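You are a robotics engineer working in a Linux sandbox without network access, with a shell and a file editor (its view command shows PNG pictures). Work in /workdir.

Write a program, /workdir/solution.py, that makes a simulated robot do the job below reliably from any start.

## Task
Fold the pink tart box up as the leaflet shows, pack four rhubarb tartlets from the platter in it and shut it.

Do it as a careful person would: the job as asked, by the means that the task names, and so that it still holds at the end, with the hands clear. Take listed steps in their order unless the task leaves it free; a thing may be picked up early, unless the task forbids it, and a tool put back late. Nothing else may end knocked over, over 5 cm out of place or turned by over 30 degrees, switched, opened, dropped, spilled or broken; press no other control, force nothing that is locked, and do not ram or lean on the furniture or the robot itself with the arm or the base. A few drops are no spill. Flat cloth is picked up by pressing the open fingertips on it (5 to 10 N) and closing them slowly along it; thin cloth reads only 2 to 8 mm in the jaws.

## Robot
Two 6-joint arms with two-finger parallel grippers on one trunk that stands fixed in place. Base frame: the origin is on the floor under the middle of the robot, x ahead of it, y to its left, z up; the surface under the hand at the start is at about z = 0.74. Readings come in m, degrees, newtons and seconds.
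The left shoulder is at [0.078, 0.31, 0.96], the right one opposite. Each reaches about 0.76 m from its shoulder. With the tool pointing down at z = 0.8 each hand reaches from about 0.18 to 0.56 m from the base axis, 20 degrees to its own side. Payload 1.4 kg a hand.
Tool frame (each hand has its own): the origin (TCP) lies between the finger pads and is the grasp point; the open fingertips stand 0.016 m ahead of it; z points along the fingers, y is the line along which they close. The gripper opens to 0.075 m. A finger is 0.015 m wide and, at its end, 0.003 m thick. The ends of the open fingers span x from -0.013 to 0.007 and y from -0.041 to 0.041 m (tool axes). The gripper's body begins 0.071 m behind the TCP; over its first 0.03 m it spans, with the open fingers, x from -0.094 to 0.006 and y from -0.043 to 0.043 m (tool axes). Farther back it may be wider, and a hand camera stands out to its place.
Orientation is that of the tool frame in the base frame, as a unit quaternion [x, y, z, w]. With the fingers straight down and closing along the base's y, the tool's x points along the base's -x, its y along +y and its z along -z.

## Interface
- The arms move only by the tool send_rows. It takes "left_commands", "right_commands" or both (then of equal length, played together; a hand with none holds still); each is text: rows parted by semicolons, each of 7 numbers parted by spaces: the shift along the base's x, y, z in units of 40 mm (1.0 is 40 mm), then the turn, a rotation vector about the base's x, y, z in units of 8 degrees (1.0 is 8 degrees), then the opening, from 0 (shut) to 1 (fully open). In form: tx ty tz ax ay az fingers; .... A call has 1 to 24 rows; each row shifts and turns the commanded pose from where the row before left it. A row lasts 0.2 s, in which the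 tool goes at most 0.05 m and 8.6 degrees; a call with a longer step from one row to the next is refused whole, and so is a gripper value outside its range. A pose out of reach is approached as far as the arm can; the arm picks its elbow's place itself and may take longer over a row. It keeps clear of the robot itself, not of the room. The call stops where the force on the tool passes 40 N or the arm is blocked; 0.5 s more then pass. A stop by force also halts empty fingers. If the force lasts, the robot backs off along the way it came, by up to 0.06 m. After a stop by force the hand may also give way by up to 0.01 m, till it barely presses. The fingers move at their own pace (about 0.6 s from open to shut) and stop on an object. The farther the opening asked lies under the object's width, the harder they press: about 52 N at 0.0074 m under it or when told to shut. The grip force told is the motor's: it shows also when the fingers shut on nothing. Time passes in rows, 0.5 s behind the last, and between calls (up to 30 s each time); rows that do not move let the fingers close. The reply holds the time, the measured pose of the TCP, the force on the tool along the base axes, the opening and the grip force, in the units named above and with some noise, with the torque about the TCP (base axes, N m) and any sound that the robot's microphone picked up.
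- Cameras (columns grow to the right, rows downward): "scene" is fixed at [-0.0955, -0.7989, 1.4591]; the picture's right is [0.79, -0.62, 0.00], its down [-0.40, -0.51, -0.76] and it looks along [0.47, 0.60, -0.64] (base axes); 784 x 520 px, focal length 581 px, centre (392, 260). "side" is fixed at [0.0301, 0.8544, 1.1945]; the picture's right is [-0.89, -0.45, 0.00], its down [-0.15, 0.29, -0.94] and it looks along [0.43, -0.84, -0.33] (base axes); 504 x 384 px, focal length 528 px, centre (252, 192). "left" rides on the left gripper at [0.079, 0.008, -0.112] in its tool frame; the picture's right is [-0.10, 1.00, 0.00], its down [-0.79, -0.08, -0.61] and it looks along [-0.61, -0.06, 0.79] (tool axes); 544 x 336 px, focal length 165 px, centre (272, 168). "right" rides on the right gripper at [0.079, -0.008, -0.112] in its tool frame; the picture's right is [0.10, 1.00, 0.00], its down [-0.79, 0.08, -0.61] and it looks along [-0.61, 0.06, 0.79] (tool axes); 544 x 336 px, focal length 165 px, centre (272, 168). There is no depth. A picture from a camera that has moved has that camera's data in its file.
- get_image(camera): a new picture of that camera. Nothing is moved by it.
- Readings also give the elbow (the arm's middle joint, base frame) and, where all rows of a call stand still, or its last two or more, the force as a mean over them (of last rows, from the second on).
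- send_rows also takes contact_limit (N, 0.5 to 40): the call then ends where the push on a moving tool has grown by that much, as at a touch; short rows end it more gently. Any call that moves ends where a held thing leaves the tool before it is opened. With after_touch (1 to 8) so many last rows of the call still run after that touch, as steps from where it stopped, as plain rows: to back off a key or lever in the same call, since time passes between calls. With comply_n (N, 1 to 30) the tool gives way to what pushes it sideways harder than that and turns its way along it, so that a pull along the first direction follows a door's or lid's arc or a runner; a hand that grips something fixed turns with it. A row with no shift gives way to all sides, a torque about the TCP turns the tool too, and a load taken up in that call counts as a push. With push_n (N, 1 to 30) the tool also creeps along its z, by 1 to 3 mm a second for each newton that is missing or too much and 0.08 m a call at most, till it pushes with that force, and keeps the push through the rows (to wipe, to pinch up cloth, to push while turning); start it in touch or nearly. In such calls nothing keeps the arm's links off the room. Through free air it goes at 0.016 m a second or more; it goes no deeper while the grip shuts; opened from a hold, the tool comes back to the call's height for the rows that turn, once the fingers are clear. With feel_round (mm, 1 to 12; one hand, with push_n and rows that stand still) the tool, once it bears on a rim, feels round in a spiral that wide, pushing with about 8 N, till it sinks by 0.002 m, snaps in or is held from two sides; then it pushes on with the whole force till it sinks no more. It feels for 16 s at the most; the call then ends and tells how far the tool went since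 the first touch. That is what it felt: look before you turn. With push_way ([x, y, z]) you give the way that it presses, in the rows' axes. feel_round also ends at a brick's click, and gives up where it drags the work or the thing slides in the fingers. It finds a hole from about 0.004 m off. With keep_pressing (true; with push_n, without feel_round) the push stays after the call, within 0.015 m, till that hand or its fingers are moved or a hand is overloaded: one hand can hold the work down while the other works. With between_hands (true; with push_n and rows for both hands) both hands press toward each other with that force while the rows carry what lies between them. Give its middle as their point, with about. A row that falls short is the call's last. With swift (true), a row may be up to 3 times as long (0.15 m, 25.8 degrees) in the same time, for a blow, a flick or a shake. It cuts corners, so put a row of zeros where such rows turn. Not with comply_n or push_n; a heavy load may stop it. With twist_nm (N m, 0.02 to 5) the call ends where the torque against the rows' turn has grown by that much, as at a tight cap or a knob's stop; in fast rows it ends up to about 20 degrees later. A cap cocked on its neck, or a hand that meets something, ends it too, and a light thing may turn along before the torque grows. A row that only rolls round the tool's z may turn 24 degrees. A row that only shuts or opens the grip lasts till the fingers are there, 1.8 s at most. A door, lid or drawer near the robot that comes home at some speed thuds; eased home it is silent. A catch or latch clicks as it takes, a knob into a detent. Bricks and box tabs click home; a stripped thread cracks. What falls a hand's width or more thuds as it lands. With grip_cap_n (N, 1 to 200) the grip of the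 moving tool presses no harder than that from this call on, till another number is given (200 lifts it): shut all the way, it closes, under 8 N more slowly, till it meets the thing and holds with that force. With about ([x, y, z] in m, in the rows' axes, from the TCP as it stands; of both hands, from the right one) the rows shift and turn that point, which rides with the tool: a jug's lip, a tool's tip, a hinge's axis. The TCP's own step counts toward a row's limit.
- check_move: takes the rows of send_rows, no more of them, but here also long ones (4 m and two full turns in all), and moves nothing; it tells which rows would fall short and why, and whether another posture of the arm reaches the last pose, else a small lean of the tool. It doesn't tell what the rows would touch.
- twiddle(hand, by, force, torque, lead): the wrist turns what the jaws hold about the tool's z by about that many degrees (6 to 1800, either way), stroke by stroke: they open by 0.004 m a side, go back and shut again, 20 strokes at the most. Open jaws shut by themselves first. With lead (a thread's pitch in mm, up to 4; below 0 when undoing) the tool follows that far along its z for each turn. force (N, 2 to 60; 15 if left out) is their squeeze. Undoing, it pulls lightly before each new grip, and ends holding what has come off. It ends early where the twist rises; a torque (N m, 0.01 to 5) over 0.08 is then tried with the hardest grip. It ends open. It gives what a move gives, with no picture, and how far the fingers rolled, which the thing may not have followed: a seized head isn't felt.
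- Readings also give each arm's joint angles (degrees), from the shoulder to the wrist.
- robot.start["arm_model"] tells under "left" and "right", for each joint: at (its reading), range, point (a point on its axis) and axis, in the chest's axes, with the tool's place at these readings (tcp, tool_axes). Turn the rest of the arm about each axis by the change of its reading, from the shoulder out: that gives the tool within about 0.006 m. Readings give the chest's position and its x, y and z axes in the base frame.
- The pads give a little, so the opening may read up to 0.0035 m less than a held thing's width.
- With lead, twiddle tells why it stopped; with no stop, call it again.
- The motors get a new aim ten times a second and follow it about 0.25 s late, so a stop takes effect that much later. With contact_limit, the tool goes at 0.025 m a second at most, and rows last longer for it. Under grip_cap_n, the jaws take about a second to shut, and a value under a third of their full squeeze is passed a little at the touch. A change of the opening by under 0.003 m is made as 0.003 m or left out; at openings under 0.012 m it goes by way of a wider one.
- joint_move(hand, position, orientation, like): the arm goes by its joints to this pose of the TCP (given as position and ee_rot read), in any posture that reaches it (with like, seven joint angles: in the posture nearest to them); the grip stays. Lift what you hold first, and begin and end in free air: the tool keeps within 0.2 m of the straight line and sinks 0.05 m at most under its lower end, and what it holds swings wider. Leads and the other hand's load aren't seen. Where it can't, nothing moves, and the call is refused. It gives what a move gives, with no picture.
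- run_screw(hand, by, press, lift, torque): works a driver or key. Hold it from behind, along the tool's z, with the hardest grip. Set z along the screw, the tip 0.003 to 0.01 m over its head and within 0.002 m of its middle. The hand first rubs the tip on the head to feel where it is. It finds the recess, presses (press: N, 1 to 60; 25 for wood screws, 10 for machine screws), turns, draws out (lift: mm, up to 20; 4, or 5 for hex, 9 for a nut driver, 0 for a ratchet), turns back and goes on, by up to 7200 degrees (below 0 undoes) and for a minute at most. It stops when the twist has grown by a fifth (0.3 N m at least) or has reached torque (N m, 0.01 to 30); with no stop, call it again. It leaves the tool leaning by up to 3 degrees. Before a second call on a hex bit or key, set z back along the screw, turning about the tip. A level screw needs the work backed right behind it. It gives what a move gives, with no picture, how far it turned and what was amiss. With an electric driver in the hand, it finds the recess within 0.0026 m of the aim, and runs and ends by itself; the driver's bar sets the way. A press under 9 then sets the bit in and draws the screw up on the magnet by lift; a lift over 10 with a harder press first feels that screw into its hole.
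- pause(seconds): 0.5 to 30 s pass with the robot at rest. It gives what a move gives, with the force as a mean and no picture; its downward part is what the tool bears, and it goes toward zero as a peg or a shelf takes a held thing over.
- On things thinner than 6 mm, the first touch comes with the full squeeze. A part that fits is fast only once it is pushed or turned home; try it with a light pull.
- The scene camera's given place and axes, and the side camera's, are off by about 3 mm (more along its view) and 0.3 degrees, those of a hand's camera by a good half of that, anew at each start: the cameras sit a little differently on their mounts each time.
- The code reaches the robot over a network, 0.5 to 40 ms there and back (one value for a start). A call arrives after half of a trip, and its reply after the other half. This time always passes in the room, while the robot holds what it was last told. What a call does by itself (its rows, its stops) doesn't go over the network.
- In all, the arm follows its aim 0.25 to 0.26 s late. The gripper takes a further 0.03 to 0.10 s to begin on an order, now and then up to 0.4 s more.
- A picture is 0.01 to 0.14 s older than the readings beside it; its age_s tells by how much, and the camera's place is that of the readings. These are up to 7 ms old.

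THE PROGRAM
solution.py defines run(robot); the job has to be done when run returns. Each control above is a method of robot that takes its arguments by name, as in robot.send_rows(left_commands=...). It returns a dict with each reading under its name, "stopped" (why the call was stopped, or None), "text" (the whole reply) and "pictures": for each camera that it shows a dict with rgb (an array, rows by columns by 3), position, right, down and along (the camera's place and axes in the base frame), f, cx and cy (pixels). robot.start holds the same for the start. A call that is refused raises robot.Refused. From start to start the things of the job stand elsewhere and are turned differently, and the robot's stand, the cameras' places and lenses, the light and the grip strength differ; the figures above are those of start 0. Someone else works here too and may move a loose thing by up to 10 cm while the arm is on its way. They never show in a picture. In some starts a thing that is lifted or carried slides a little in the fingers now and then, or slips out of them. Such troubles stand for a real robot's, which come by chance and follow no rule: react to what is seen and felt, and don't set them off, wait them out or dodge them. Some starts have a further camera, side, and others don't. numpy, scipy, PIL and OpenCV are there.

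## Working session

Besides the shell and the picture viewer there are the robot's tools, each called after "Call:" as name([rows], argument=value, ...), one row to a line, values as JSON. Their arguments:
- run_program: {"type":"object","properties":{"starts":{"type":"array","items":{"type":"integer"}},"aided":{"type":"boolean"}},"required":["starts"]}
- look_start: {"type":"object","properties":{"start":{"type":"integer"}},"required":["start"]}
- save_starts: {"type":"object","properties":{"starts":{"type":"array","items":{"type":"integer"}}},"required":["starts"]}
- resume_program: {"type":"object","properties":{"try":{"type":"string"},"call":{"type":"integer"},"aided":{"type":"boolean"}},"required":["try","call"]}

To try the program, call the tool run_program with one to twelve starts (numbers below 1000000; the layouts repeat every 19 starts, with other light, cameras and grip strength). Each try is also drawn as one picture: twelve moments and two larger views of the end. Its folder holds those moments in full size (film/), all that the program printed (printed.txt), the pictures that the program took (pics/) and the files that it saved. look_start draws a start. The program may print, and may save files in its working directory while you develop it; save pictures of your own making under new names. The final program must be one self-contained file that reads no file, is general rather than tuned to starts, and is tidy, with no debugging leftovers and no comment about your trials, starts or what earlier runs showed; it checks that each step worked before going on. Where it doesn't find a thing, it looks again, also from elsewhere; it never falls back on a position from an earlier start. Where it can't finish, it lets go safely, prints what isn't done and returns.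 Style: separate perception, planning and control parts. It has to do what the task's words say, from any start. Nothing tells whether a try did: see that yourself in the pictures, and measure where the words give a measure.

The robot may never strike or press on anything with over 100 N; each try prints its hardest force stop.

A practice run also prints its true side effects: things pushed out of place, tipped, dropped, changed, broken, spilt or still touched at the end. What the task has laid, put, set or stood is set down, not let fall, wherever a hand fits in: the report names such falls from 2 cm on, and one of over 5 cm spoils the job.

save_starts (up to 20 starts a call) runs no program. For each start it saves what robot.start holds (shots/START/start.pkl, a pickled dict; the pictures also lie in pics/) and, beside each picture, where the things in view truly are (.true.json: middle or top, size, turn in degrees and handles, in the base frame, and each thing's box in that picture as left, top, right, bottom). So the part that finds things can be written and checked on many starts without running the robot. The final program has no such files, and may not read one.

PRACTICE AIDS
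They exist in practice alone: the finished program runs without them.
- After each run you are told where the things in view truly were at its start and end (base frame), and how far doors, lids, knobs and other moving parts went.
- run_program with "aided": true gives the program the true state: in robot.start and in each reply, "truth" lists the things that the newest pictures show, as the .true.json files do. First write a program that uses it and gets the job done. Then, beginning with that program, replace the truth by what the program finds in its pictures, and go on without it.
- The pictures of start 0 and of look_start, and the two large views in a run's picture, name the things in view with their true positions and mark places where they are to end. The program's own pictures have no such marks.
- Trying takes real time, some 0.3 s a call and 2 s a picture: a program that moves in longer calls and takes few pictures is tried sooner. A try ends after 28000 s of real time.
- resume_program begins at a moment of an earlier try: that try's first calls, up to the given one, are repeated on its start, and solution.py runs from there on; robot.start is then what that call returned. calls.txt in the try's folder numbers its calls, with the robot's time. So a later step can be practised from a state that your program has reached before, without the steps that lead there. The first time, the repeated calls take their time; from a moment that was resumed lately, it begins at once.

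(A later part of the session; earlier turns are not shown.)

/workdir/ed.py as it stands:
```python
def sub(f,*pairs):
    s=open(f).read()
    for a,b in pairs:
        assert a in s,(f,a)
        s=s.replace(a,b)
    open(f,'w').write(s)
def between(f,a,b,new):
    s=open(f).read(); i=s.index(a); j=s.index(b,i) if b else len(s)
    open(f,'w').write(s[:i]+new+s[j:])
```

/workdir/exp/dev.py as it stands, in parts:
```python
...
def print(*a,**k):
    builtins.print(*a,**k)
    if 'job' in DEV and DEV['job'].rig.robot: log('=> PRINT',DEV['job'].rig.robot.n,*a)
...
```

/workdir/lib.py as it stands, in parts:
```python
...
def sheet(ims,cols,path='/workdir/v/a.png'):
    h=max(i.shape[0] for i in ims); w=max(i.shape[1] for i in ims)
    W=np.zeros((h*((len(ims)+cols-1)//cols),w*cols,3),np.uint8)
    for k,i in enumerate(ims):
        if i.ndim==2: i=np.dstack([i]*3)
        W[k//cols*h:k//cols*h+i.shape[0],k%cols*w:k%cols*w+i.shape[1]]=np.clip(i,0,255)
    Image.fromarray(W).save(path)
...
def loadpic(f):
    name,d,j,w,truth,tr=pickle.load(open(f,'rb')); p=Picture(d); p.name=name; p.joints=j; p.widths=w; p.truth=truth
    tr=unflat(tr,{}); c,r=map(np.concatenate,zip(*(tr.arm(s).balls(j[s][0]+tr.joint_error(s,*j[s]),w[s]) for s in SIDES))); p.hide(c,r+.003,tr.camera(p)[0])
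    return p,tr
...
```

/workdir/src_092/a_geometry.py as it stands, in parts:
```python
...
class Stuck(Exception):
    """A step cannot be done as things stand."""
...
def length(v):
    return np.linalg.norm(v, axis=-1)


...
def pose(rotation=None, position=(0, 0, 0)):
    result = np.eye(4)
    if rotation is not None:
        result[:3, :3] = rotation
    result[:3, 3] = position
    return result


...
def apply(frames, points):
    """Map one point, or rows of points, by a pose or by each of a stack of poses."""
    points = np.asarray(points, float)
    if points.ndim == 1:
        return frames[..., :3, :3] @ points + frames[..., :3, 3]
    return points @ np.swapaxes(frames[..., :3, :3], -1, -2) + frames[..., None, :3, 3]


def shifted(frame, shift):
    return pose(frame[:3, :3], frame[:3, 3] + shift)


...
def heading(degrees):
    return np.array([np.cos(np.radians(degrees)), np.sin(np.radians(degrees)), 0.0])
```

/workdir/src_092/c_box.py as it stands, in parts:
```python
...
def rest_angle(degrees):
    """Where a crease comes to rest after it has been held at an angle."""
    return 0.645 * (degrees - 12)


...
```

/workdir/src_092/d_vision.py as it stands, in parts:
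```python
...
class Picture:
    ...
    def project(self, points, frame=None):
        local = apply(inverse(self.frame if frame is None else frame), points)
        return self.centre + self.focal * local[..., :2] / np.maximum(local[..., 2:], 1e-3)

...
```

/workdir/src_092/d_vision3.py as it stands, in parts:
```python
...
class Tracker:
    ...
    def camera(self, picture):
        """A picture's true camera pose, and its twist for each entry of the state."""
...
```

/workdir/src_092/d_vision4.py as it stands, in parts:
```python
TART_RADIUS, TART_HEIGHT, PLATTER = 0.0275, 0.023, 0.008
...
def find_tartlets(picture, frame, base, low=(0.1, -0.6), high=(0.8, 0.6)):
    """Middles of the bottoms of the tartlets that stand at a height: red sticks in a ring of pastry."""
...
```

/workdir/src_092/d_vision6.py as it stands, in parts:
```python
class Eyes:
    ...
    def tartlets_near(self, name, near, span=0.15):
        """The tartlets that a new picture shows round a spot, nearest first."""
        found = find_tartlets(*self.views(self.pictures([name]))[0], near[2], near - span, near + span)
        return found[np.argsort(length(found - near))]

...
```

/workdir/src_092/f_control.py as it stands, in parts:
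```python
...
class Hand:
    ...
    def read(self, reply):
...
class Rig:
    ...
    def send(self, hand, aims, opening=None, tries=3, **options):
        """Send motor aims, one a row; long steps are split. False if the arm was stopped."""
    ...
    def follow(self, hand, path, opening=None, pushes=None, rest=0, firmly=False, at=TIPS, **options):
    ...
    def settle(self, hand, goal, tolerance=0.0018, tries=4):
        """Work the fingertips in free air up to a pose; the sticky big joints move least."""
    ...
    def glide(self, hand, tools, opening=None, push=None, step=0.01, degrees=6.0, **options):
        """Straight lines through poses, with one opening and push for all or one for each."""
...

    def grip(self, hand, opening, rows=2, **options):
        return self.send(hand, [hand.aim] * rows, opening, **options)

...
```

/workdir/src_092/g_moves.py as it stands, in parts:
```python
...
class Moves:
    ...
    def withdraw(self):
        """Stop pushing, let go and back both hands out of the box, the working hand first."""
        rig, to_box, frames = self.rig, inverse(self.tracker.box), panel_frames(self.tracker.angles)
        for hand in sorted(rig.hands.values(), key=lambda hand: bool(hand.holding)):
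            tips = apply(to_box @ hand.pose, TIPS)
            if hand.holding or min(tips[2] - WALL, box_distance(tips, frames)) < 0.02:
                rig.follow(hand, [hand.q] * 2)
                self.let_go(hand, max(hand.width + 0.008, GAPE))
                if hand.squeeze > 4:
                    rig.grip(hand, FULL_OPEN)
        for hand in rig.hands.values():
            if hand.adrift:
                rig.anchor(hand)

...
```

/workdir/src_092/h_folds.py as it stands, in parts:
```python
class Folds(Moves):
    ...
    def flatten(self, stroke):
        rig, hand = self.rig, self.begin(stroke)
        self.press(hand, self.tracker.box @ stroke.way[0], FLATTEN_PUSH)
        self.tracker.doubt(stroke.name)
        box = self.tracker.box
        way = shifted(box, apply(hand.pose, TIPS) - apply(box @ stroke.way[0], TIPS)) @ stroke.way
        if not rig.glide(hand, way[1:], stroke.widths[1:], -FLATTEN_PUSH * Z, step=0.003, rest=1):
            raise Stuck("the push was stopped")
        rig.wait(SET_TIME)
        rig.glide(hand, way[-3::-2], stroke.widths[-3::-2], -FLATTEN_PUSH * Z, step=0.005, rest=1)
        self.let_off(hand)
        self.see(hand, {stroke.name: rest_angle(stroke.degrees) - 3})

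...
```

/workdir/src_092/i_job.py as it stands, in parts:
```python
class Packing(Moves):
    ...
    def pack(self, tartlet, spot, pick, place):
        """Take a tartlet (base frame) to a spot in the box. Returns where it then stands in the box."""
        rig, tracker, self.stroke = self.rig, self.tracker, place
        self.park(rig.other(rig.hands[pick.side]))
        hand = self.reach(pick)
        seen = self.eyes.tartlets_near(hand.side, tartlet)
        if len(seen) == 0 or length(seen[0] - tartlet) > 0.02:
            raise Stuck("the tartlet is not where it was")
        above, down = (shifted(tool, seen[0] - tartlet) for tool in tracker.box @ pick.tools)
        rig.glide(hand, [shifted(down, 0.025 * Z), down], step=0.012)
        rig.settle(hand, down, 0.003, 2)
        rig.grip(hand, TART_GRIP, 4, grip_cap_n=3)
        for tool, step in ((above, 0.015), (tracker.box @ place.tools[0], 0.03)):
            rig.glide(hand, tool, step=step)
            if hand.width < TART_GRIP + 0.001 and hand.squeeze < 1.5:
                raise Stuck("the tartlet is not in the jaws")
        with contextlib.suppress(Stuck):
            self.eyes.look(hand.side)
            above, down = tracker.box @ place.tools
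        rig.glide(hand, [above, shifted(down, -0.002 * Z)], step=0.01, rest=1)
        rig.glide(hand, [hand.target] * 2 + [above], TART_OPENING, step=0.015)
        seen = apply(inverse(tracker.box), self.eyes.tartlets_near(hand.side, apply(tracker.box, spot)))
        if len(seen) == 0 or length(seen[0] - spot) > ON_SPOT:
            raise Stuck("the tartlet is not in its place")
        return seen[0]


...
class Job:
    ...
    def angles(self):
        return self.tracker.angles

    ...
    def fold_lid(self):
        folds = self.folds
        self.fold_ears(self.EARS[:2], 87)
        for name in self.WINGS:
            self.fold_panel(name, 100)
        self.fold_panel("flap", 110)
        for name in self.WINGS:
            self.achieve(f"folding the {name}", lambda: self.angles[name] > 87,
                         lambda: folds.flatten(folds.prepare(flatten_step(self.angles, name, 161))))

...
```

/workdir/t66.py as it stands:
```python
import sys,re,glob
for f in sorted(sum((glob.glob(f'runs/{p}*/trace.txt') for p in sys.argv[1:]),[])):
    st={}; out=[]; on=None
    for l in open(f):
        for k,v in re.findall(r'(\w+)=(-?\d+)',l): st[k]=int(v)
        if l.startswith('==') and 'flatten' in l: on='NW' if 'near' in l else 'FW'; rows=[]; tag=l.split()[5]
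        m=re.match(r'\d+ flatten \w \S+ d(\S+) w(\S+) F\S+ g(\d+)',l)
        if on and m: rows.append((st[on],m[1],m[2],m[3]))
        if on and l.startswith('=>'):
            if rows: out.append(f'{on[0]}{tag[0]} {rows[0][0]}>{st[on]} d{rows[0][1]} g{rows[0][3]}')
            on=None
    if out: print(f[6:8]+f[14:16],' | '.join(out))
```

```bash
cd /workdir && cat src/d_vision6.py src/d_vision4.py; grep -n "FLATTEN_PUSH" src/*.py; sed -n '/^def flatten_step/,/^def [a-z]*_step/p' src/e_plan2.py; grep -n "^ *51[0-9] \|^ *50[5-9] " runs/092_start34/trace.txt | cut -c1-200
```

```text
class Eyes:
    """Takes pictures and keeps the estimates of the box up to date."""
    GOOD, SURE = 0.55, 0.7  # shares of the box's edges that fit

    def __init__(self, rig):
        self.rig, self.tracker = rig, rig.tracker
        self.fixed = [name for name in ("scene", "side") if name in rig.robot.start["pictures"]]

    def pictures(self, names):
        return [self.rig.picture(name) for name in names]

    def views(self, pictures):
        return [(picture, self.tracker.camera(picture)[0]) for picture in pictures]

    def find_blank(self, pictures):
        """Find the flat blank with the fixed cameras, whose places are well known."""
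        self.tracker.expect_box(find_blank(self.views(pictures)), 0.02)
        return self.tracker.update([p for p in pictures if p.name in self.fixed]) > self.GOOD

    def calibrate(self, picture):
        """A first fit for a hand's camera, which may look some degrees off its reading."""
        tracker, prior = self.tracker, self.tracker.belief
        wrist = tracker.at[picture.name, "zero"][3:]
        guesses = np.radians(list(itertools.product(np.arange(-8, 8.1), (-3, -1.5, 0, 1.5, 3), (-4, 0, 4))))
        cameras = []
        for guess in guesses:
            tracker.state[wrist] = guess
            cameras.append(tracker.view(picture)[0])
        tracker.state[wrist] = guesses[cover(picture, cameras, tracker.angles).argmax()]
        if tracker.update([picture], (20, 14, 9, 6, 4, 3, 2)) > self.GOOD:
            return True
        tracker.belief = prior
        return False

    def fit(self, pictures):
        """Fit the box to pictures, trying all angles for the creases in doubt. Returns how well it fits."""
        tracker, prior = self.tracker, self.tracker.belief
        doubtful = [name for name in NAMES[1:] if tracker.crease_sigma(name) > 5]
        tracker.expect_creases({name: None for name in doubtful}, 6)
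        share = tracker.update(pictures)
        angles, cameras = tracker.angles, [tracker.view(picture)[0] for picture in pictures]
        better = {}
        for name in doubtful:
            trials = [angles[name], *np.arange(-12, 125, 4.0)]
            support = [sum(Edges(picture, camera, {**angles, **better, name: degrees}).support()
                           for picture, camera in zip(pictures, cameras)) for degrees in trials]
            if max(support) > support[0] + 8:
                better[name] = trials[np.argmax(support)]
        if better:
            tracker.belief = prior
            tracker.expect_creases({**{name: angles[name] for name in doubtful}, **better}, 3)
            share = tracker.update(pictures)
        return share

    def search(self, pictures):
        """Places round the last known one at which the box covers the pink best, best first."""
        def rated(centre, spacing, count):
            steps = np.arange(-count, count + 1) * spacing
            places = centre + np.array(list(itertools.product(steps, steps, 3.5 * steps[::2])))
            backs = np.array([inverse(placed(*place)) for place in places])
            return places, sum(cover(picture, backs @ frame, angles) for picture, frame in views)

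        views, angles = self.views(pictures), self.tracker.angles
        places, scores = rated(self.tracker["place"], 0.03, 8)
        for _ in range(4):
            rough = places[scores.argmax()]
            scores[length((places - rough) * (1, 1, 0.14)) < 0.05] = -np.inf
            finer, fine_scores = rated(rough, 0.008, 4)
            yield finer[fine_scores.argmax()]

    def look(self, *names):
        """See the box with some cameras, or else with all, wherever it and its lid have got to."""
        tracker = self.tracker
        tracker.loosen()
        prior, pictures = tracker.belief, self.pictures(names)
        if self.fit(pictures) > self.GOOD:
            return
        tracker.belief, results = prior, []
        pictures += self.pictures([name for name in (*SIDES, *self.fixed) if name not in names])
        for place in itertools.chain([None], self.search(pictures)):
            tracker.expect_box(place, 0.008)
            tracker.doubt("back", "lid")
            results.append((self.fit(pictures), tracker.belief))
            tracker.belief = prior
            if results[-1][0] > self.SURE:
                break
        share, best = max(results, key=lambda result: result[0])
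        if share < self.GOOD:
            raise Stuck("the box is not seen clearly")
        tracker.belief = best

    def tartlets_near(self, name, near, span=0.15):
        """The tartlets that a new picture shows round a spot, nearest first."""
        found = find_tartlets(*self.views(self.pictures([name]))[0], near[2], near - span, near + span)
        return found[np.argsort(length(found - near))]

    def tartlets(self, pictures):
        """The tartlets outside the box on which at least two pictures agree, the best seen first."""
        seen = np.array([tartlet for view in self.views(pictures) for tartlet in find_tartlets(*view, TABLE + PLATTER)
                         if not in_box(self.tracker.box, tartlet)])
        found = []
        while len(seen):
            same = length(seen[:, None] - seen) < 0.018
            group = same[same.sum(1).argmax()]
            if group.sum() < 2:
                break
            found.append(np.median(seen[group], 0))
            seen = seen[length(seen - found[-1]) > 0.045]
        return np.reshape(found, (-1, 3))


TART_RADIUS, TART_HEIGHT, PLATTER = 0.0275, 0.023, 0.008


class Plan:
    """A grid over a level rectangle, onto which pictures are rectified."""

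    def __init__(self, low, high, step):
        self.low, self.step = np.array(low[:2]), step
        axes = [np.arange(a, b, step) for a, b in zip(low[:2], high[:2])]
        self.points = np.stack(np.meshgrid(*axes), -1)

    def pixels(self, picture, frame, height):
        """Where a picture shows each grid point at a height, and whether it does."""
        points = np.dstack([self.points, np.full(self.points.shape[:2], height)])
        pixels = np.clip(picture.project(points, frame), -9, 9999)
        return pixels, picture.shows(pixels)

    def disc(self, radius, hole=-1.0):
        span = np.arange(-int(radius / self.step), int(radius / self.step) + 1) * self.step
        distance = np.hypot(*np.meshgrid(span, span))
        return ((distance <= radius) & (distance > hole)).astype(np.uint8)

    def mean(self, image, radius, hole=-1.0):
        """The mean over a disc or ring round each grid point."""
        disc = self.disc(radius, hole)
        return cv2.filter2D(image.astype(np.float32), -1, disc / disc.sum(), borderType=cv2.BORDER_CONSTANT)

    def around(self, image, radius):
        """The sorted values at twelve places on a circle round each grid point."""
        image = cv2.blur(image, (3, 3))
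        steps = [np.round(radius / self.step * heading(degrees)[:2]).astype(int) for degrees in range(0, 360, 30)]
        return np.sort([np.roll(image, step, (0, 1)) for step in steps], 0)


def find_tartlets(picture, frame, base, low=(0.1, -0.6), high=(0.8, 0.6)):
    """Middles of the bottoms of the tartlets that stand at a height: red sticks in a ring of pastry."""
    plan = Plan(low, high, 0.0015)
    pixels, shown = plan.pixels(picture, frame, base + TART_HEIGHT)
    pink, yellow = sample(picture.pink, pixels), sample(picture.yellow, pixels)
    sticks = plan.mean(pink, 0.015) - plan.around(pink, 0.0235)[-3]
    crust = plan.around(yellow - np.maximum(pink, 0), 0.0245)[2]
    rim = plan.mean(yellow, 0.0265, 0.0225) - plan.mean(yellow, 0.0325, 0.0285)
    likely = shown & (sticks > 0.06) & (crust > 0.05) & (rim > 0.025)
    score = likely * (np.minimum(sticks, 0.1) + 0.2 * sticks + rim)
    found = []
    while score.max() > 0.19:
        centre = plan.points.reshape(-1, 2)[score.argmax()]
        found.append([*centre, base])
        score[length(plan.points - centre) < 0.045] = 0
    return np.reshape(found, (-1, 3))


def is_taken(picture, frame, spot):
    """Whether something other than card shows where a tartlet on a spot would have its top."""
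    plan = Plan(spot - 0.018, spot + 0.018, 0.002)
    pixels, shown = plan.pixels(picture, frame, spot[2] + TART_HEIGHT)
    return (shown & (sample(picture.card, pixels) < -0.5)).mean() > 0.15


def in_box(box, point):
    return (np.abs(apply(inverse(box), point)[:2]) < (SIDE_X, END_Y)).all()


def tart_distance(points, spots):
    """Distance of points from the nearest of some tartlets."""
    offsets = points[..., None, :] - spots
    beside = np.maximum(length(offsets[..., :2]) - TART_RADIUS, 0)
    return np.hypot(beside, np.maximum(offsets[..., 2] - TART_HEIGHT, 0)).min(-1, initial=1.0)


src/e_plan2.py:4:PINCH_PUSH, PIN_PUSH, FLATTEN_PUSH = 26, 24, 15
src/e_plan2.py:104:                       stroke.widths[[0, 0, 5, -1]], [0] + [FLATTEN_PUSH] * 3)
src/h_folds.py:45:        self.press(hand, self.tracker.box @ stroke.way[0], FLATTEN_PUSH)
src/h_folds.py:49:        if not rig.glide(hand, way[1:], stroke.widths[1:], -FLATTEN_PUSH * Z, step=0.003, rest=1):
src/h_folds.py:52:        rig.glide(hand, way[-3::-2], stroke.widths[-3::-2], -FLATTEN_PUSH * Z, step=0.005, rest=1)
def flatten_step(angles, name, degrees):
    """One fingertip holds the card down while the other lays a standing panel over on it."""
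    strokes = hinge_grips(name)
    depth = PANELS[name].depth
    inner = np.array([-depth - 0.004, CARD / 2])
    outers = [inner + FULL_OPEN * heading(tilt)[:2] for tilt in (4, 12)]
    outers += [on_face(*point) for point in np.linspace((90, 0.55 * depth), (degrees, 0.7 * depth), 8)]
    for stroke in strokes:
        stroke.degrees = degrees
        stroke.way, stroke.widths = span_poses(stroke, [(inner, outer) for outer in outers])
        stroke.through([shifted(stroke.way[0], 0.07 * Z), *stroke.way[[0, 5, -1]]],
                       stroke.widths[[0, 0, 5, -1]], [0] + [FLATTEN_PUSH] * 3)
    return Step(angles, strokes)


def hold_strokes(name, degrees, places=(0, 0.05, -0.05)):
    """Take a standing panel by its faces."""
    strokes = hinge_grips(name, (16, 31), places)
    for stroke in strokes:
        grip, stroke.degrees = face_pose(stroke, degrees), degrees
        stroke.through([backed(grip, 0.06), grip], [GAPE, 0.01])
    return strokes


def pin_strokes(spots):
    """The shut fingertips hold card down on the table."""
    strokes = []
    for side, spot, yaw, lean in itertools.product(SIDES, spots, range(-90, 91, 30), (0, 25, 50)):
        rotation = leaning(yaw, lean)
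        down = tool_at(rotation, (*spot, CARD / 2), fingertip(rotation))
        strokes.append(Stroke(side, 0.004 * lean, kind="pin").through(
            [shifted(down, 0.075 * Z), down], 0, [0, PIN_PUSH]))
    return strokes


def ear_seat(wall, degrees, angles):
    """The spot on a back ear's upper edge on which a fingertip holds its side wall."""
    ear = f"{wall} back ear"
    return apply(panel_frames({wall: degrees, ear: angles[ear]})[ear], 0.13 * PANELS[wall].outward - 0.135 * Y)


def straddle_strokes(angles):
    """The open fingertips stand on both back ears, which keeps both side walls upright."""
    near, far = (ear_seat(wall, 92, angles) for wall in ("near", "far"))
    strokes = []
    for side, flip, lean in itertools.product(SIDES, (1, -1), (8, 16, 24)):
        rotation = turn_deg(X, lean) @ upright_tool(flip * unit((far - near) * (1, 1, 0)))
        down = tool_at(rotation, (near + far) / 2)
        strokes.append(Stroke(side, lean / 60, ["near back ear", "far back ear"], kind="straddle").through(
            [shifted(down, 0.06 * Z), down], FULL_OPEN, [0, 21]))
    return strokes


def ear_pose(stroke, degrees):
    wall = np.interp(degrees, (18, 60), (stroke.start, stroke.upright))
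    return panel_frames({stroke.wall: wall, stroke.name: degrees})[stroke.name] @ stroke.grip


def ear_step(angles, name, start=None):
476:505 pack l 328,348,18 d2,0,0 w49.3 F-2,0,0 g2 b0,-3,0 
477:506 pack l 327,350,74 d-2,1,-6 w49.3 F0,0,-2 g3 b0,-3,0 
478:507 pack l 38,-41,79 d1,2,-1 w49.3 F-3,5,0 g2 b0,-3,0 
479:508 LOOK le 75 e2,-1,0  
481:509 pack l 37,-41,12 d0,2,1 w49.3 F-1,1,1 g2 b1,-2,0 
482:510 pack l 36,-42,72 d-1,1,-8 w65.3 F0,-1,-1 g0 b1,-2,0 
486:512 travel l 279,271,77 d-2,0,-3 w74.9 F3,0,-1 g0 b1,-2,0 
487:514 pack l 276,262,31 d-4,-9,12 w74.9 F0,-1,4 g0 b1,-2,0 
488:516 pack l 278,271,18 d0,0,0 w74.9 F-3,0,1 g0 b1,-2,0 
490:517 pack l 280,271,18 d2,0,0 w45.1 F-3,-1,1 g0 b1,-2,0 
491:518 pack l 278,275,75 d-2,3,-5 w45.1 F-1,1,0 g0 b1,-2,0 
```

```bash
cd /workdir && cat t36.py; sed -n '484,500p' runs/092_start34/trace.txt | cut -c1-200; cat exp/dev.py
```

```text
exec(open('lib.py').read())
ims=[]; r=sys.argv[1]; want=[int(a) for a in sys.argv[2:]]
for f in sorted(glob.glob(f'runs/{r}/p0*.pk')):
    if int(f.split('/p')[-1][:4]) not in want: continue
    p,tr=loadpic(f); fr=tr.camera(p)[0]; a=(255*(p.rgb/255)**.8).astype('u1')
    ts=find_tartlets(p,fr,.746)
    for t in ts:
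        for px in p.project(np.array([t+TART_HEIGHT*Z+TART_RADIUS*heading(k) for k in range(0,360,30)]),fr): cv2.circle(a,tuple(np.clip(px,-99,999).astype(int)),1,(0,255,0),-1)
    a=np.ascontiguousarray(a[::-1,::-1]) if p.name in SIDES else cv2.resize(a,None,fx=336/a.shape[0],fy=336/a.shape[0],interpolation=cv2.INTER_AREA)
    cv2.putText(a,f.split('/p')[-1][:-3],(5,18),0,.6,(255,255,0),2); ims.append(a)
sheet(ims,3)
== 511 pack pick l-0.1 330,-196,23
   T 512 rhub 462,180,760 tilt 0
512 travel l 279,271,77 d-2,0,-3 w74.9 F3,0,-1 g0 b1,-2,0 
514 pack l 276,262,31 d-4,-9,12 w74.9 F0,-1,4 g0 b1,-2,0 
516 pack l 278,271,18 d0,0,0 w74.9 F-3,0,1 g0 b1,-2,0 
   T 517 rhub 476,198,760 tilt 0
517 pack l 280,271,18 d2,0,0 w45.1 F-3,-1,1 g0 b1,-2,0 
518 pack l 278,275,75 d-2,3,-5 w45.1 F-1,1,0 g0 b1,-2,0 
=> 518 pack pick l-0.1 b1,-2,0
=> PRINT 518 packing tartlet 2: the tartlet is not in the jaws
522 LOOK leriscsi 93 e2,-2,0  
523 travel l 190,569,222 d1,-1,1 w45.1 F3,0,1 g0 b1,-2,0 
524 travel r 5,-6,156 d-1,0,-5 w74.9 F0,0,1 g0 b1,-2,0 
528 LOOK leriscsi 95 e2,-2,0  
529 travel r 6,-6,155 d-1,0,-5 w74.9 F2,0,1 g0 b1,-2,0 
530 LOOK ri 91 e2,-1,0  
534 travel r -124,-171,221 d3,-1,-1 w74.9 F0,0,-1 g0 b2,-2,0 
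import pickle, time, os
np.set_printoptions(precision=4,suppress=True,linewidth=200)
TN={'right side':'near','left side':'far','front wall':'front','wall top':'top','inner wall':'inner','back wall':'back','lid':'lid','lid flap':'flap',
    'right front ear':'near front ear','right back ear':'near back ear','left front ear':'far front ear','left back ear':'far back ear','right lid wing':'near wing','left lid wing':'far wing'}
SH={'near':'N','far':'F','front':'fr','top':'top','inner':'in','back':'bk','lid':'lid','flap':'flap','near front ear':'NF','near back ear':'NB','far front ear':'FF','far back ear':'FB','near wing':'NW','far wing':'FW'}
def truth_of(r):
    ang={}; box=None
    for t in r.get('truth') or []:
        if t['name'][14:] in TN and 'now' in t: ang[TN[t['name'][14:]]]=t['now']
        if t['name']=='pink tart box': box=[*t['centre'],(t['yaw']%360)-180,t['tilt']]
    return box,ang
def short(ang): return ' '.join(f'{SH[k]}={ang[k]:.0f}' for k in SH if k in ang and abs(ang[k])>0.6)
class Spy:
    def __init__(s,robot,n=0): s._r=robot; s.start=robot.start; s.Refused=robot.Refused; s.n=n; s.last=robot.start; s.t=0
    def __getattr__(s,k):
        f=getattr(s._r,k)
        def g(**kw):
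            s.n+=1; r=f(**kw); s.last=r; s.t=r.get('time_s',s.t)
            for t in r.get('truth') or []:
                if t['name'] in('platter','rhubarb tartlet'):
                    old=DEV.setdefault(t['name'],[]); c=np.array(t['centre'])
                    if all(length(c-o)>.012 for o in old) and c[2]<.775: old.append(c); log('   T',s.n,t['name'][:4],I(c*1e3),'tilt',t.get('tilt'))
            for kk,v in r.items():
                if not kk.startswith(('left_','right_','chest','left joints','right joints')) and kk not in('text','time_s','truth','pictures','taken','stops so far') and not kk.startswith('stopped in') and v and (DEV.get(kk)!=v or not kk.startswith('hardest')) and not DEV.update({kk:v}): log('   !',s.n,kk[:30],str(v).replace('stopped in ','')[:200])
            return r
        return g
def checkpoint(rig,name,extra=None):
    r=rig.robot; rig.robot=None; rep=rig.reply; rig.reply=None
    pickle.dump((r.n,flat((rig,extra),{})),open(name+'.ck','wb')); rig.robot=r; rig.reply=rep
    log('=> CK',name,r.n,round(r.t))
def flat(o,seen):
    if isinstance(o,dict): return {k:flat(v,seen) for k,v in o.items()}
    if type(o) in (list,tuple): return type(o)(flat(v,seen) for v in o)
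    if hasattr(o,'__dict__') and type(o).__name__ in globals():
        if id(o) in seen: return {'__ref':id(o)}
        seen[id(o)]=1
        return {'__cls':type(o).__name__,'__id':id(o),'d':flat(o.__dict__,seen)}
    return o
def unflat(o,seen):
    if isinstance(o,dict):
        if '__ref' in o: return seen[o['__ref']]
        if '__cls' in o:
            x=object.__new__(globals()[o['__cls']]); seen[o['__id']]=x; x.__dict__.update(unflat(o['d'],seen)); return x
        return {k:unflat(v,seen) for k,v in o.items()}
    if type(o) in (list,tuple): return type(o)(unflat(v,seen) for v in o)
    return o
def restore(robot,path):
    n,f=pickle.load(open(path,'rb')); rig,extra=unflat(f,{})
    if robot: rig.robot=Spy(robot,n); rig.reply=robot.start; rig.heard=''
    return rig,extra
_picture=Rig.picture
def snap(rig,name,data=None):
    p=_picture(rig,name,data)
    if data is None:
        r=rig.robot.last; p.file=f'p{rig.robot.n:04d}_{name}.pk'; p.truth=truth_of(r); DEV['pics'].append(p); del DEV['pics'][:-4]
        pickle.dump((name,r['pictures'][name],p.joints,p.widths,p.truth,flat(rig.tracker,{})),open(p.file,'wb'))
    return p
Rig.picture=snap
_look=Eyes.look; _fit=Eyes.fit
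def _fit2(eyes,ps):
    q=_fit(eyes,ps); DEV['fits'].append(q); return q
Eyes.fit=_fit2
def errors(tr,ps):
    b=None; a={}
    for p in ps: b=p.truth[0] or b; a.update(p.truth[1])
    e=np.zeros(3) if not b else np.r_[(np.array(b[:2])-tr['place'][:2])*1e3,b[3]-np.degrees(tr['place'][2])]
    return b,a,e,{k:tr.angles[k]-v for k,v in a.items()}
def _look2(eyes,*names):
    rig=eyes.rig; tr=rig.tracker; DEV['pics']=[]; DEV['fits']=[]
    try: _look(eyes,*names)
    finally:
        b,a,e,d=errors(tr,DEV['pics'])
        log(rig.robot.n,'LOOK',''.join(n[:2] for n in names),I(np.array(DEV['fits'])*100),'e'+I(e),' '.join(f'{SH[k]}{a[k]:.0f}{v:+.0f}' for k,v in d.items() if abs(v)>3.5), '' if b else short(tr.angles))
        if DEV.get('fix'):
            for k,v in d.items():
                if abs(v)>DEV['fix']: tr.expect_crease(k,a[k],1); log('   FIXED',k)
Eyes.look=_look2
def begin_job(robot):
    DEV['job']=Job(Spy(robot)); return DEV['job']
DEV={'seen':{},'shown':{},'pics':[],'fits':[]}
def log(*a):
    with open('trace.txt','a') as f: builtins.print(*a,file=f)
I=lambda v:','.join(str(round(x)) for x in v)
def changes(rig,key,tol=1.5):
    b,a=truth_of(rig.robot.last); old=DEV[key]; ch={k:v for k,v in a.items() if abs(v-old.get(k,0))>tol}; old.update(ch)
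    db='' if not b else I(np.r_[apply(inverse(rig.tracker.box),np.array(b[:3]))[:2]*1e3,b[3]-np.degrees(rig.tracker['place'][2])])+(f' tilt{b[4]}' if b[4]>1 else '')
    return ' '.join([f'b{db}']+[f'{SH[k]}={v:.0f}' for k,v in ch.items()])
import sys
def _traced(name):
    f=getattr(Rig,name)
    def g(rig,h,*a,**k):
        r=f(rig,h,*a,**k); fr=sys._getframe(1)
        if not isinstance(fr.f_locals.get('self'),Rig):
            B=inverse(rig.tracker.box); T=B@h.pose
            log(rig.robot.n,fr.f_code.co_name[:9],h.side[0],I(apply(T,(-.0035,0,TIP))*1e3),'d'+I((apply(T,TIPS)-apply(B@h.target,TIPS))*1e3),f"w{h.width*1e3:.1f} F{I(rig.reply[h.side+'_ft_force'])} g{rig.reply[h.side+'_grasp_force']:.0f}",changes(rig,'seen'),'FAIL' if r is False and name!='insist' else '')
            if fr.f_code.co_name in DEV.get('film',()): snap(rig,DEV.get('cam') or h.side)
        return r
    setattr(Rig,name,g)
for _n in ('glide','follow','grip','send','settle','insist','anchor'): _traced(_n)
def _told(cls,name):
    f=getattr(cls,name)
    def g(m,*a,**k):
        s=next((x for x in a if isinstance(x,Stroke)),None)
        tag=name+(f" {getattr(s,'name',s.kind)} {s.side[0]}{s.cost:.1f}" if s else '')
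        if name in DEV.get('ck',()): DEV['job'].args=a; ck(DEV['job'],name+str(m.rig.robot.n))
        log('==',m.rig.robot.n,tag,I(m.tracker['place']*(1e3,1e3,57.3)))
        try: return f(m,*a,**k)
        finally:
            if name!='hold': log('=>',m.rig.robot.n,tag,changes(m.rig,'shown',2.5))
    setattr(cls,name,g)
for _n in ('move_box','hold'): _told(Moves,_n)
for _n in ('raise_panel','crease','flatten','fold_ear','lift_front','roll_in','lift_back','raise_back','shut_lid','tuck'): _told(Folds,_n)
_told(Packing,'pack')
def _staged(name):
    f=getattr(Job,name)
    def g(job,*a):
        f(job,*a)
        if not a: ck(job,name)
    setattr(Job,name,g)
STAGES=['survey','fold_sides','fold_ears','fold_front','fold_lid','fold_back','pack','shut']
for _n in STAGES: _staged(_n)
import builtins
def print(*a,**k):
    builtins.print(*a,**k)
    if 'job' in DEV and DEV['job'].rig.robot: log('=> PRINT',DEV['job'].rig.robot.n,*a)
def finish(job,first='survey',last='shut'):
    try:
        for n in STAGES[STAGES.index(first):STAGES.index(last)+1]: getattr(job,n)()
        print('DONE',last)
    except Unfinished as e: print('UNFINISHED',e)
    if last=='shut': job.leave()
def ck(job,name):
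    job.planner.random=None; checkpoint(job.rig,name,job); job.planner.random=np.random.default_rng(0)
def back(robot,path):
    rig,job=restore(robot,'/workdir/runs/'+path+'.ck'); job.planner.random=np.random.default_rng(0); DEV['job']=job; return job
```

```bash
cd /workdir && cat lib.py | head -40; cat > /tmp/q.py <<'E'
exec(open('lib.py').read())
for f in sorted(glob.glob('runs/092_start34/p0513*.pk')):
    p,tr=loadpic(f); fr=tr.camera(p)[0]
    print(find_tartlets(p,fr,.748))
    print(apply(tr.box,np.array([[.279,.271,.077],[.280,.271,.018]])))
E
python3 /tmp/q.py; grep -n "   T" runs/092_start34/trace.txt; sed -n '505,518p' runs/092_start34/calls.txt | cut -c1-150
```

```text
import glob,pickle,sys,json
from PIL import Image
for _f in sorted(glob.glob('/workdir/src/*.py')): exec(compile(open(_f).read(),_f,'exec'))
np.set_printoptions(precision=4,suppress=True,linewidth=190)
def sheet(ims,cols,path='/workdir/v/a.png'):
    h=max(i.shape[0] for i in ims); w=max(i.shape[1] for i in ims)
    W=np.zeros((h*((len(ims)+cols-1)//cols),w*cols,3),np.uint8)
    for k,i in enumerate(ims):
        if i.ndim==2: i=np.dstack([i]*3)
        W[k//cols*h:k//cols*h+i.shape[0],k%cols*w:k%cols*w+i.shape[1]]=np.clip(i,0,255)
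    Image.fromarray(W).save(path)
def fitcam(p,cam,angles={},reaches=(24,16,10,6,4,3,2,2)):
    c0=cam.copy()
    for reach in reaches:
        e=Edges(p,cam,angles)
        if len(e.pixels)<5: return cam,None,None,None
        r,ok=e.match(reach); J=e.slopes()[0]
        d=np.zeros(6)
        for it in range(4):
            w=ok/(1+((r-J@d)/(reach/(2 if it==0 else 5)))**2)
            Hh=(J.T*w)@J+np.diag([1/.02**2]*3+[1/.1**2]*3)*reach
            d=np.linalg.solve(Hh,(J.T*w)@r)
        cam=inverse(pose(turn(d[3:]),d[:3]))@cam
    return cam,e,(r-J@d,ok),Hh
def draw(p,cam,angles={},sc=2,col=(0,255,0)):
    im=cv2.resize(p.rgb,None,fx=sc,fy=sc,interpolation=cv2.INTER_CUBIC)
    e=Edges(p,cam,angles)
    for px,o in zip(e.pixels,e.outline): cv2.circle(im,tuple(np.round((px+.5)*sc-.5).astype(int)),1,col if o else (0,0,255),-1)
    return im
def boxpose(x,y,a): return pose(turn(Z*a),[x,y,TABLE+CARD/2])
exec(open('/workdir/exp/dev.py').read())
def loadpic(f):
    name,d,j,w,truth,tr=pickle.load(open(f,'rb')); p=Picture(d); p.name=name; p.joints=j; p.widths=w; p.truth=truth
    tr=unflat(tr,{}); c,r=map(np.concatenate,zip(*(tr.arm(s).balls(j[s][0]+tr.joint_error(s,*j[s]),w[s]) for s in SIDES))); p.hide(c,r+.003,tr.camera(p)[0])
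    return p,tr
def overlay(p,tr):
    a=(255*(p.rgb/255)**.7); a[...,1]+=30*p.robot; a=np.clip(a,0,255).astype('u1'); e=Edges(p,tr.view(p)[0],tr.angles); o,f,d=e.match(2); f&=abs(o)<1.2
    for px,ff,dd,ol in zip(e.pixels,f,d,e.outline): cv2.circle(a,(int(px[0]+.5),int(px[1]+.5)),1,((0,255,0) if ol else (0,255,255)) if ff else (255,0,0) if dd else (0,0,255),-1)
    return a[::-1,::-1] if p.name in SIDES else cv2.resize(a,None,fx=336/a.shape[0],fy=336/a.shape[0],interpolation=cv2.INTER_AREA)
def toolpose(tr,p,side):
[[0.3955 0.183  0.748 ]
 [0.478  0.1695 0.748 ]]
[[0.4788 0.1636 0.8187]
 [0.4798 0.164  0.7597]]
1:   T 1 rhub 497,259,760 tilt 0
2:   T 1 rhub 395,180,760 tilt 0
3:   T 1 rhub 482,166,760 tilt 0
4:   T 1 rhub 410,273,760 tilt 0
5:   T 1 plat 446,219,744 tilt 0
480:   T 509 rhub 379,-217,755 tilt 0
485:   T 512 rhub 462,180,760 tilt 0
489:   T 517 rhub 476,198,760 tilt 0
510:   T 544 rhub 315,-244,757 tilt 1
522:   T 555 rhub 354,-153,755 tilt 0
534:   T 565 rhub 287,-184,757 tilt 1
547:   T 576 rhub 423,-210,755 tilt 0
548:   T 576 rhub 355,-225,755 tilt 0
549:   T 576 rhub 411,-143,755 tilt 0
550:   T 576 rhub 339,-161,755 tilt 0
505 962.7 s send_rows
506 964.6 s send_rows
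507 968.9 s send_rows
508 968.9 s get_image
509 971.7 s send_rows
510 974.2 s send_rows
511 974.2 s get_image
512 979.7 s send_rows
513 979.7 s get_image
514 982.1 s send_rows
515 983.0 s send_rows
516 983.9 s send_rows
517 987.0 s send_rows
518 988.9 s send_rows
```

```bash
cd /workdir && cat > /tmp/q.py <<'E'
exec(open('lib.py').read())
ims=[]
for f in sorted(glob.glob('runs/092_start34/p051[39]*.pk')):
    p,tr=loadpic(f); fr=tr.camera(p)[0]; a=(255*(p.rgb/255)**.8).astype('u1')
    d=pickle.load(open(f,'rb'))[1]; print(f,d.get('age_s'))
    a=cv2.resize(a,None,fx=2,fy=2)
    for t,c in (((.482,.166,.748),(0,255,0)),((.462,.180,.748),(0,0,255)),((.476,.198,.748),(0,255,255))):
        for px in p.project(np.array([t+TART_HEIGHT*Z+TART_RADIUS*heading(k) for k in range(0,360,15)]),fr): cv2.circle(a,tuple(np.clip(px*2,-99,1999).astype(int)),1,c,-1)
    ims.append(a[::-1,::-1][100:560,250:850])
sheet(ims,2)
E
python3 /tmp/q.py
```

```text
runs/092_start34/p0513_left.pk 0.096
runs/092_start34/p0519_left.pk 0.098
```

View /workdir/v/a.png

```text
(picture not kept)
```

```bash
cd /workdir; diff -rq src src_092; for r in runs/09[012]_*; do grep -A4 "^== .* pack pick" $r/trace.txt | grep "^[0-9]* pack . " | grep "w7[45]" ; done | awk '{print $5}' | tr -d d | awk -F, '{print $3}' | sort -n | uniq -c | tr -s ' \n' ' '; echo; sed -n '/^def tart_step/,/^def [a-z]*_step/p' src/e_plan2.py; python3 t66.py 092 | head -40
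```

```text
 1 -7 2 -5 1 -4 3 -3 17 -2 26 -1 153 0 10 1 11 2 11 3 5 4 6 5 1 12 
def tart_step(angles, spot, others, opening, grasps):
    """Bring the pads to the rim of a tartlet on a spot (box frame), with some hands and leans."""
    strokes, frames = [], panel_frames(angles)
    for (side, lean), yaw in itertools.product(grasps, range(-180, 180, 15)):
        down = tool_at(leaning(yaw, lean), spot + 0.021 * Z, (-0.003, 0, 0.005))
        centres = gripper_centres(down, opening)
        room = np.minimum(box_distance(centres, frames, NAMES[1:]), tart_distance(centres, others))
        room = (room - GRIPPER[:, 3]).min()
        if room > 0.002:
            stroke = Stroke(side, lean / 100 - 60 * min(room, 0.008), kind="pick", yaw=yaw, lean=lean,
                            grasp=(side, max(lean, 0)))
            strokes.append(stroke.through([shifted(down, (CARRY_HEIGHT - spot[2]) * Z), down], opening))
    return Step(angles, strokes)


def lookout_step(angles, spot, sides=SIDES):
9232 Nr 124>71 d-9,-3,-1 g4 | Nr 141>82 d-6,1,-1 g1 | Nr 149>88 d-5,1,-1 g0 | Fr 120>67 d1,-1,-3 g2 | Fr 121>69 d0,4,-3 g2 | Fr 149>86 d3,-1,-1 g0
9233 Nr 131>75 d-10,-2,0 g4 | Nr 151>88 d-6,-1,-1 g0 | Fr 130>74 d0,0,-1 g4 | Fr 143>84 d1,2,-1 g1 | Fr 154>91 d2,-1,-1 g0
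9234 Nr 121>69 d-10,-4,0 g1 | Nr 146>85 d-6,-1,0 g0 | Fr 147>85 d5,4,0 g0 | Fr 150>89 d5,2,0 g0
9235 Nr 139>80 d-9,0,-2 g2 | Nr 147>87 d-6,-3,-1 g0 | Fr 149>86 d1,1,-1 g0
9239 Nr 143>83 d-8,-3,-1 g2 | Nr 148>88 d-4,-2,0 g0 | Fr 146>84 d2,2,-1 g1 | Fr 151>89 d3,1,0 g0
9240 Nr 146>84 d-6,-1,-1 g0 | Nr 153>90 d-2,1,-1 g0 | Fr 154>89 d2,1,-2 g0
9241 Nr 142>82 d-7,0,0 g1 | Nr 149>88 d-4,-3,0 g0 | Fr 149>86 d1,2,-1 g1
9242 Nr 142>82 d-7,-2,-1 g1 | Nr 152>89 d-4,0,-1 g0 | Fr 153>89 d2,2,-1 g0
9243 Nr 138>79 d-8,-2,-1 g2 | Nr 148>87 d-5,-3,0 g0 | Fr 144>83 d1,1,-1 g1 | Fr 154>91 d3,0,-1 g1
9244 Nr 134>77 d-9,-3,-1 g3 | Nr 147>86 d-5,-1,0 g0 | Fr 146>84 d3,1,-1 g1 | Fr 145>86 d2,3,-2 g0
9246 Nr 144>83 d-6,-2,0 g0 | Nr 152>90 d-3,0,0 g0 | Fr 146>84 d1,3,-2 g2 | Fr 144>85 d0,5,-3 g0 | Fr 151>90 d4,3,0 g0
9247 Nr 149>86 d-7,-3,-1 g1 | Fr 149>86 d3,2,-1 g0 | Fr 153>91 d3,2,0 g0
```

```bash
cd /workdir && cat > /tmp/p.py <<'E'
from ed import *
sub('src/e_plan2.py',("= 26, 24, 15","= 26, 24, 20"))
sub('src/h_folds.py',("{stroke.name: rest_angle(stroke.degrees) - 3}","{stroke.name: rest_angle(stroke.degrees - 12)}"))
sub('src/i_job.py',("self.angles[name] > 87,\n","self.angles[name] > 90,\n"),("name, 161)","name, 168)"))
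sub('src/g_moves.py',("                rig.follow(hand, [hand.q] * 2)\n","                rig.relax(hand)\n"))
sub('src/f_control.py',("    def grip(self, hand, opening, rows=2","""    def relax(self, hand):
        self.send(hand, [hand.motors] * 2)
        hand.goal = hand.q

    def grip(self, hand, opening, rows=2"""))
between('src/i_job.py',"        seen = self.eyes.tartlets_near(hand.side, tartlet)\n","        rig.settle(hand, down, 0.003, 2)",
"""        for height in (0.03, 0):
            seen = self.eyes.tartlets_near(hand.side, tartlet)
            if len(seen) == 0 or length(seen[0] - tartlet) > 0.02:
                raise Stuck("the tartlet is not where it was")
            above, down = (shifted(tool, seen[0] - tartlet) for tool in tracker.box @ pick.tools)
            rig.glide(hand, [shifted(down, 0.03 * Z), shifted(down, height * Z)], step=0.012)
        if hand.pose[2, 3] > down[2, 3] + 0.008:
            raise Stuck("a finger has landed on a tartlet")
""")
E
PYTHONPATH=. python3 /tmp/p.py; grep -n "def rest_angle" -A3 src/*.py; grep -n "^def line" -A10 src/a_geometry.py; ./mk.sh e40; ./fall.sh 0 7 10 9
```

```text
src/c_box.py:68:def rest_angle(degrees):
src/c_box.py-69-    """Where a crease comes to rest after it has been held at an angle."""
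src/c_box.py-70-    return 0.645 * (degrees - 12)
src/c_box.py-71-
 1 DONE shut 1 S 0 cpu 41 sim 780 moves 6 
 1 DONE shut 1 S 7 cpu 78 sim 752 moves 7 
 1 DONE shut 1 S 10 cpu 45 sim 745 moves 6 
 1 DONE shut 1 S 9 cpu 79 sim 739 moves 6 
```

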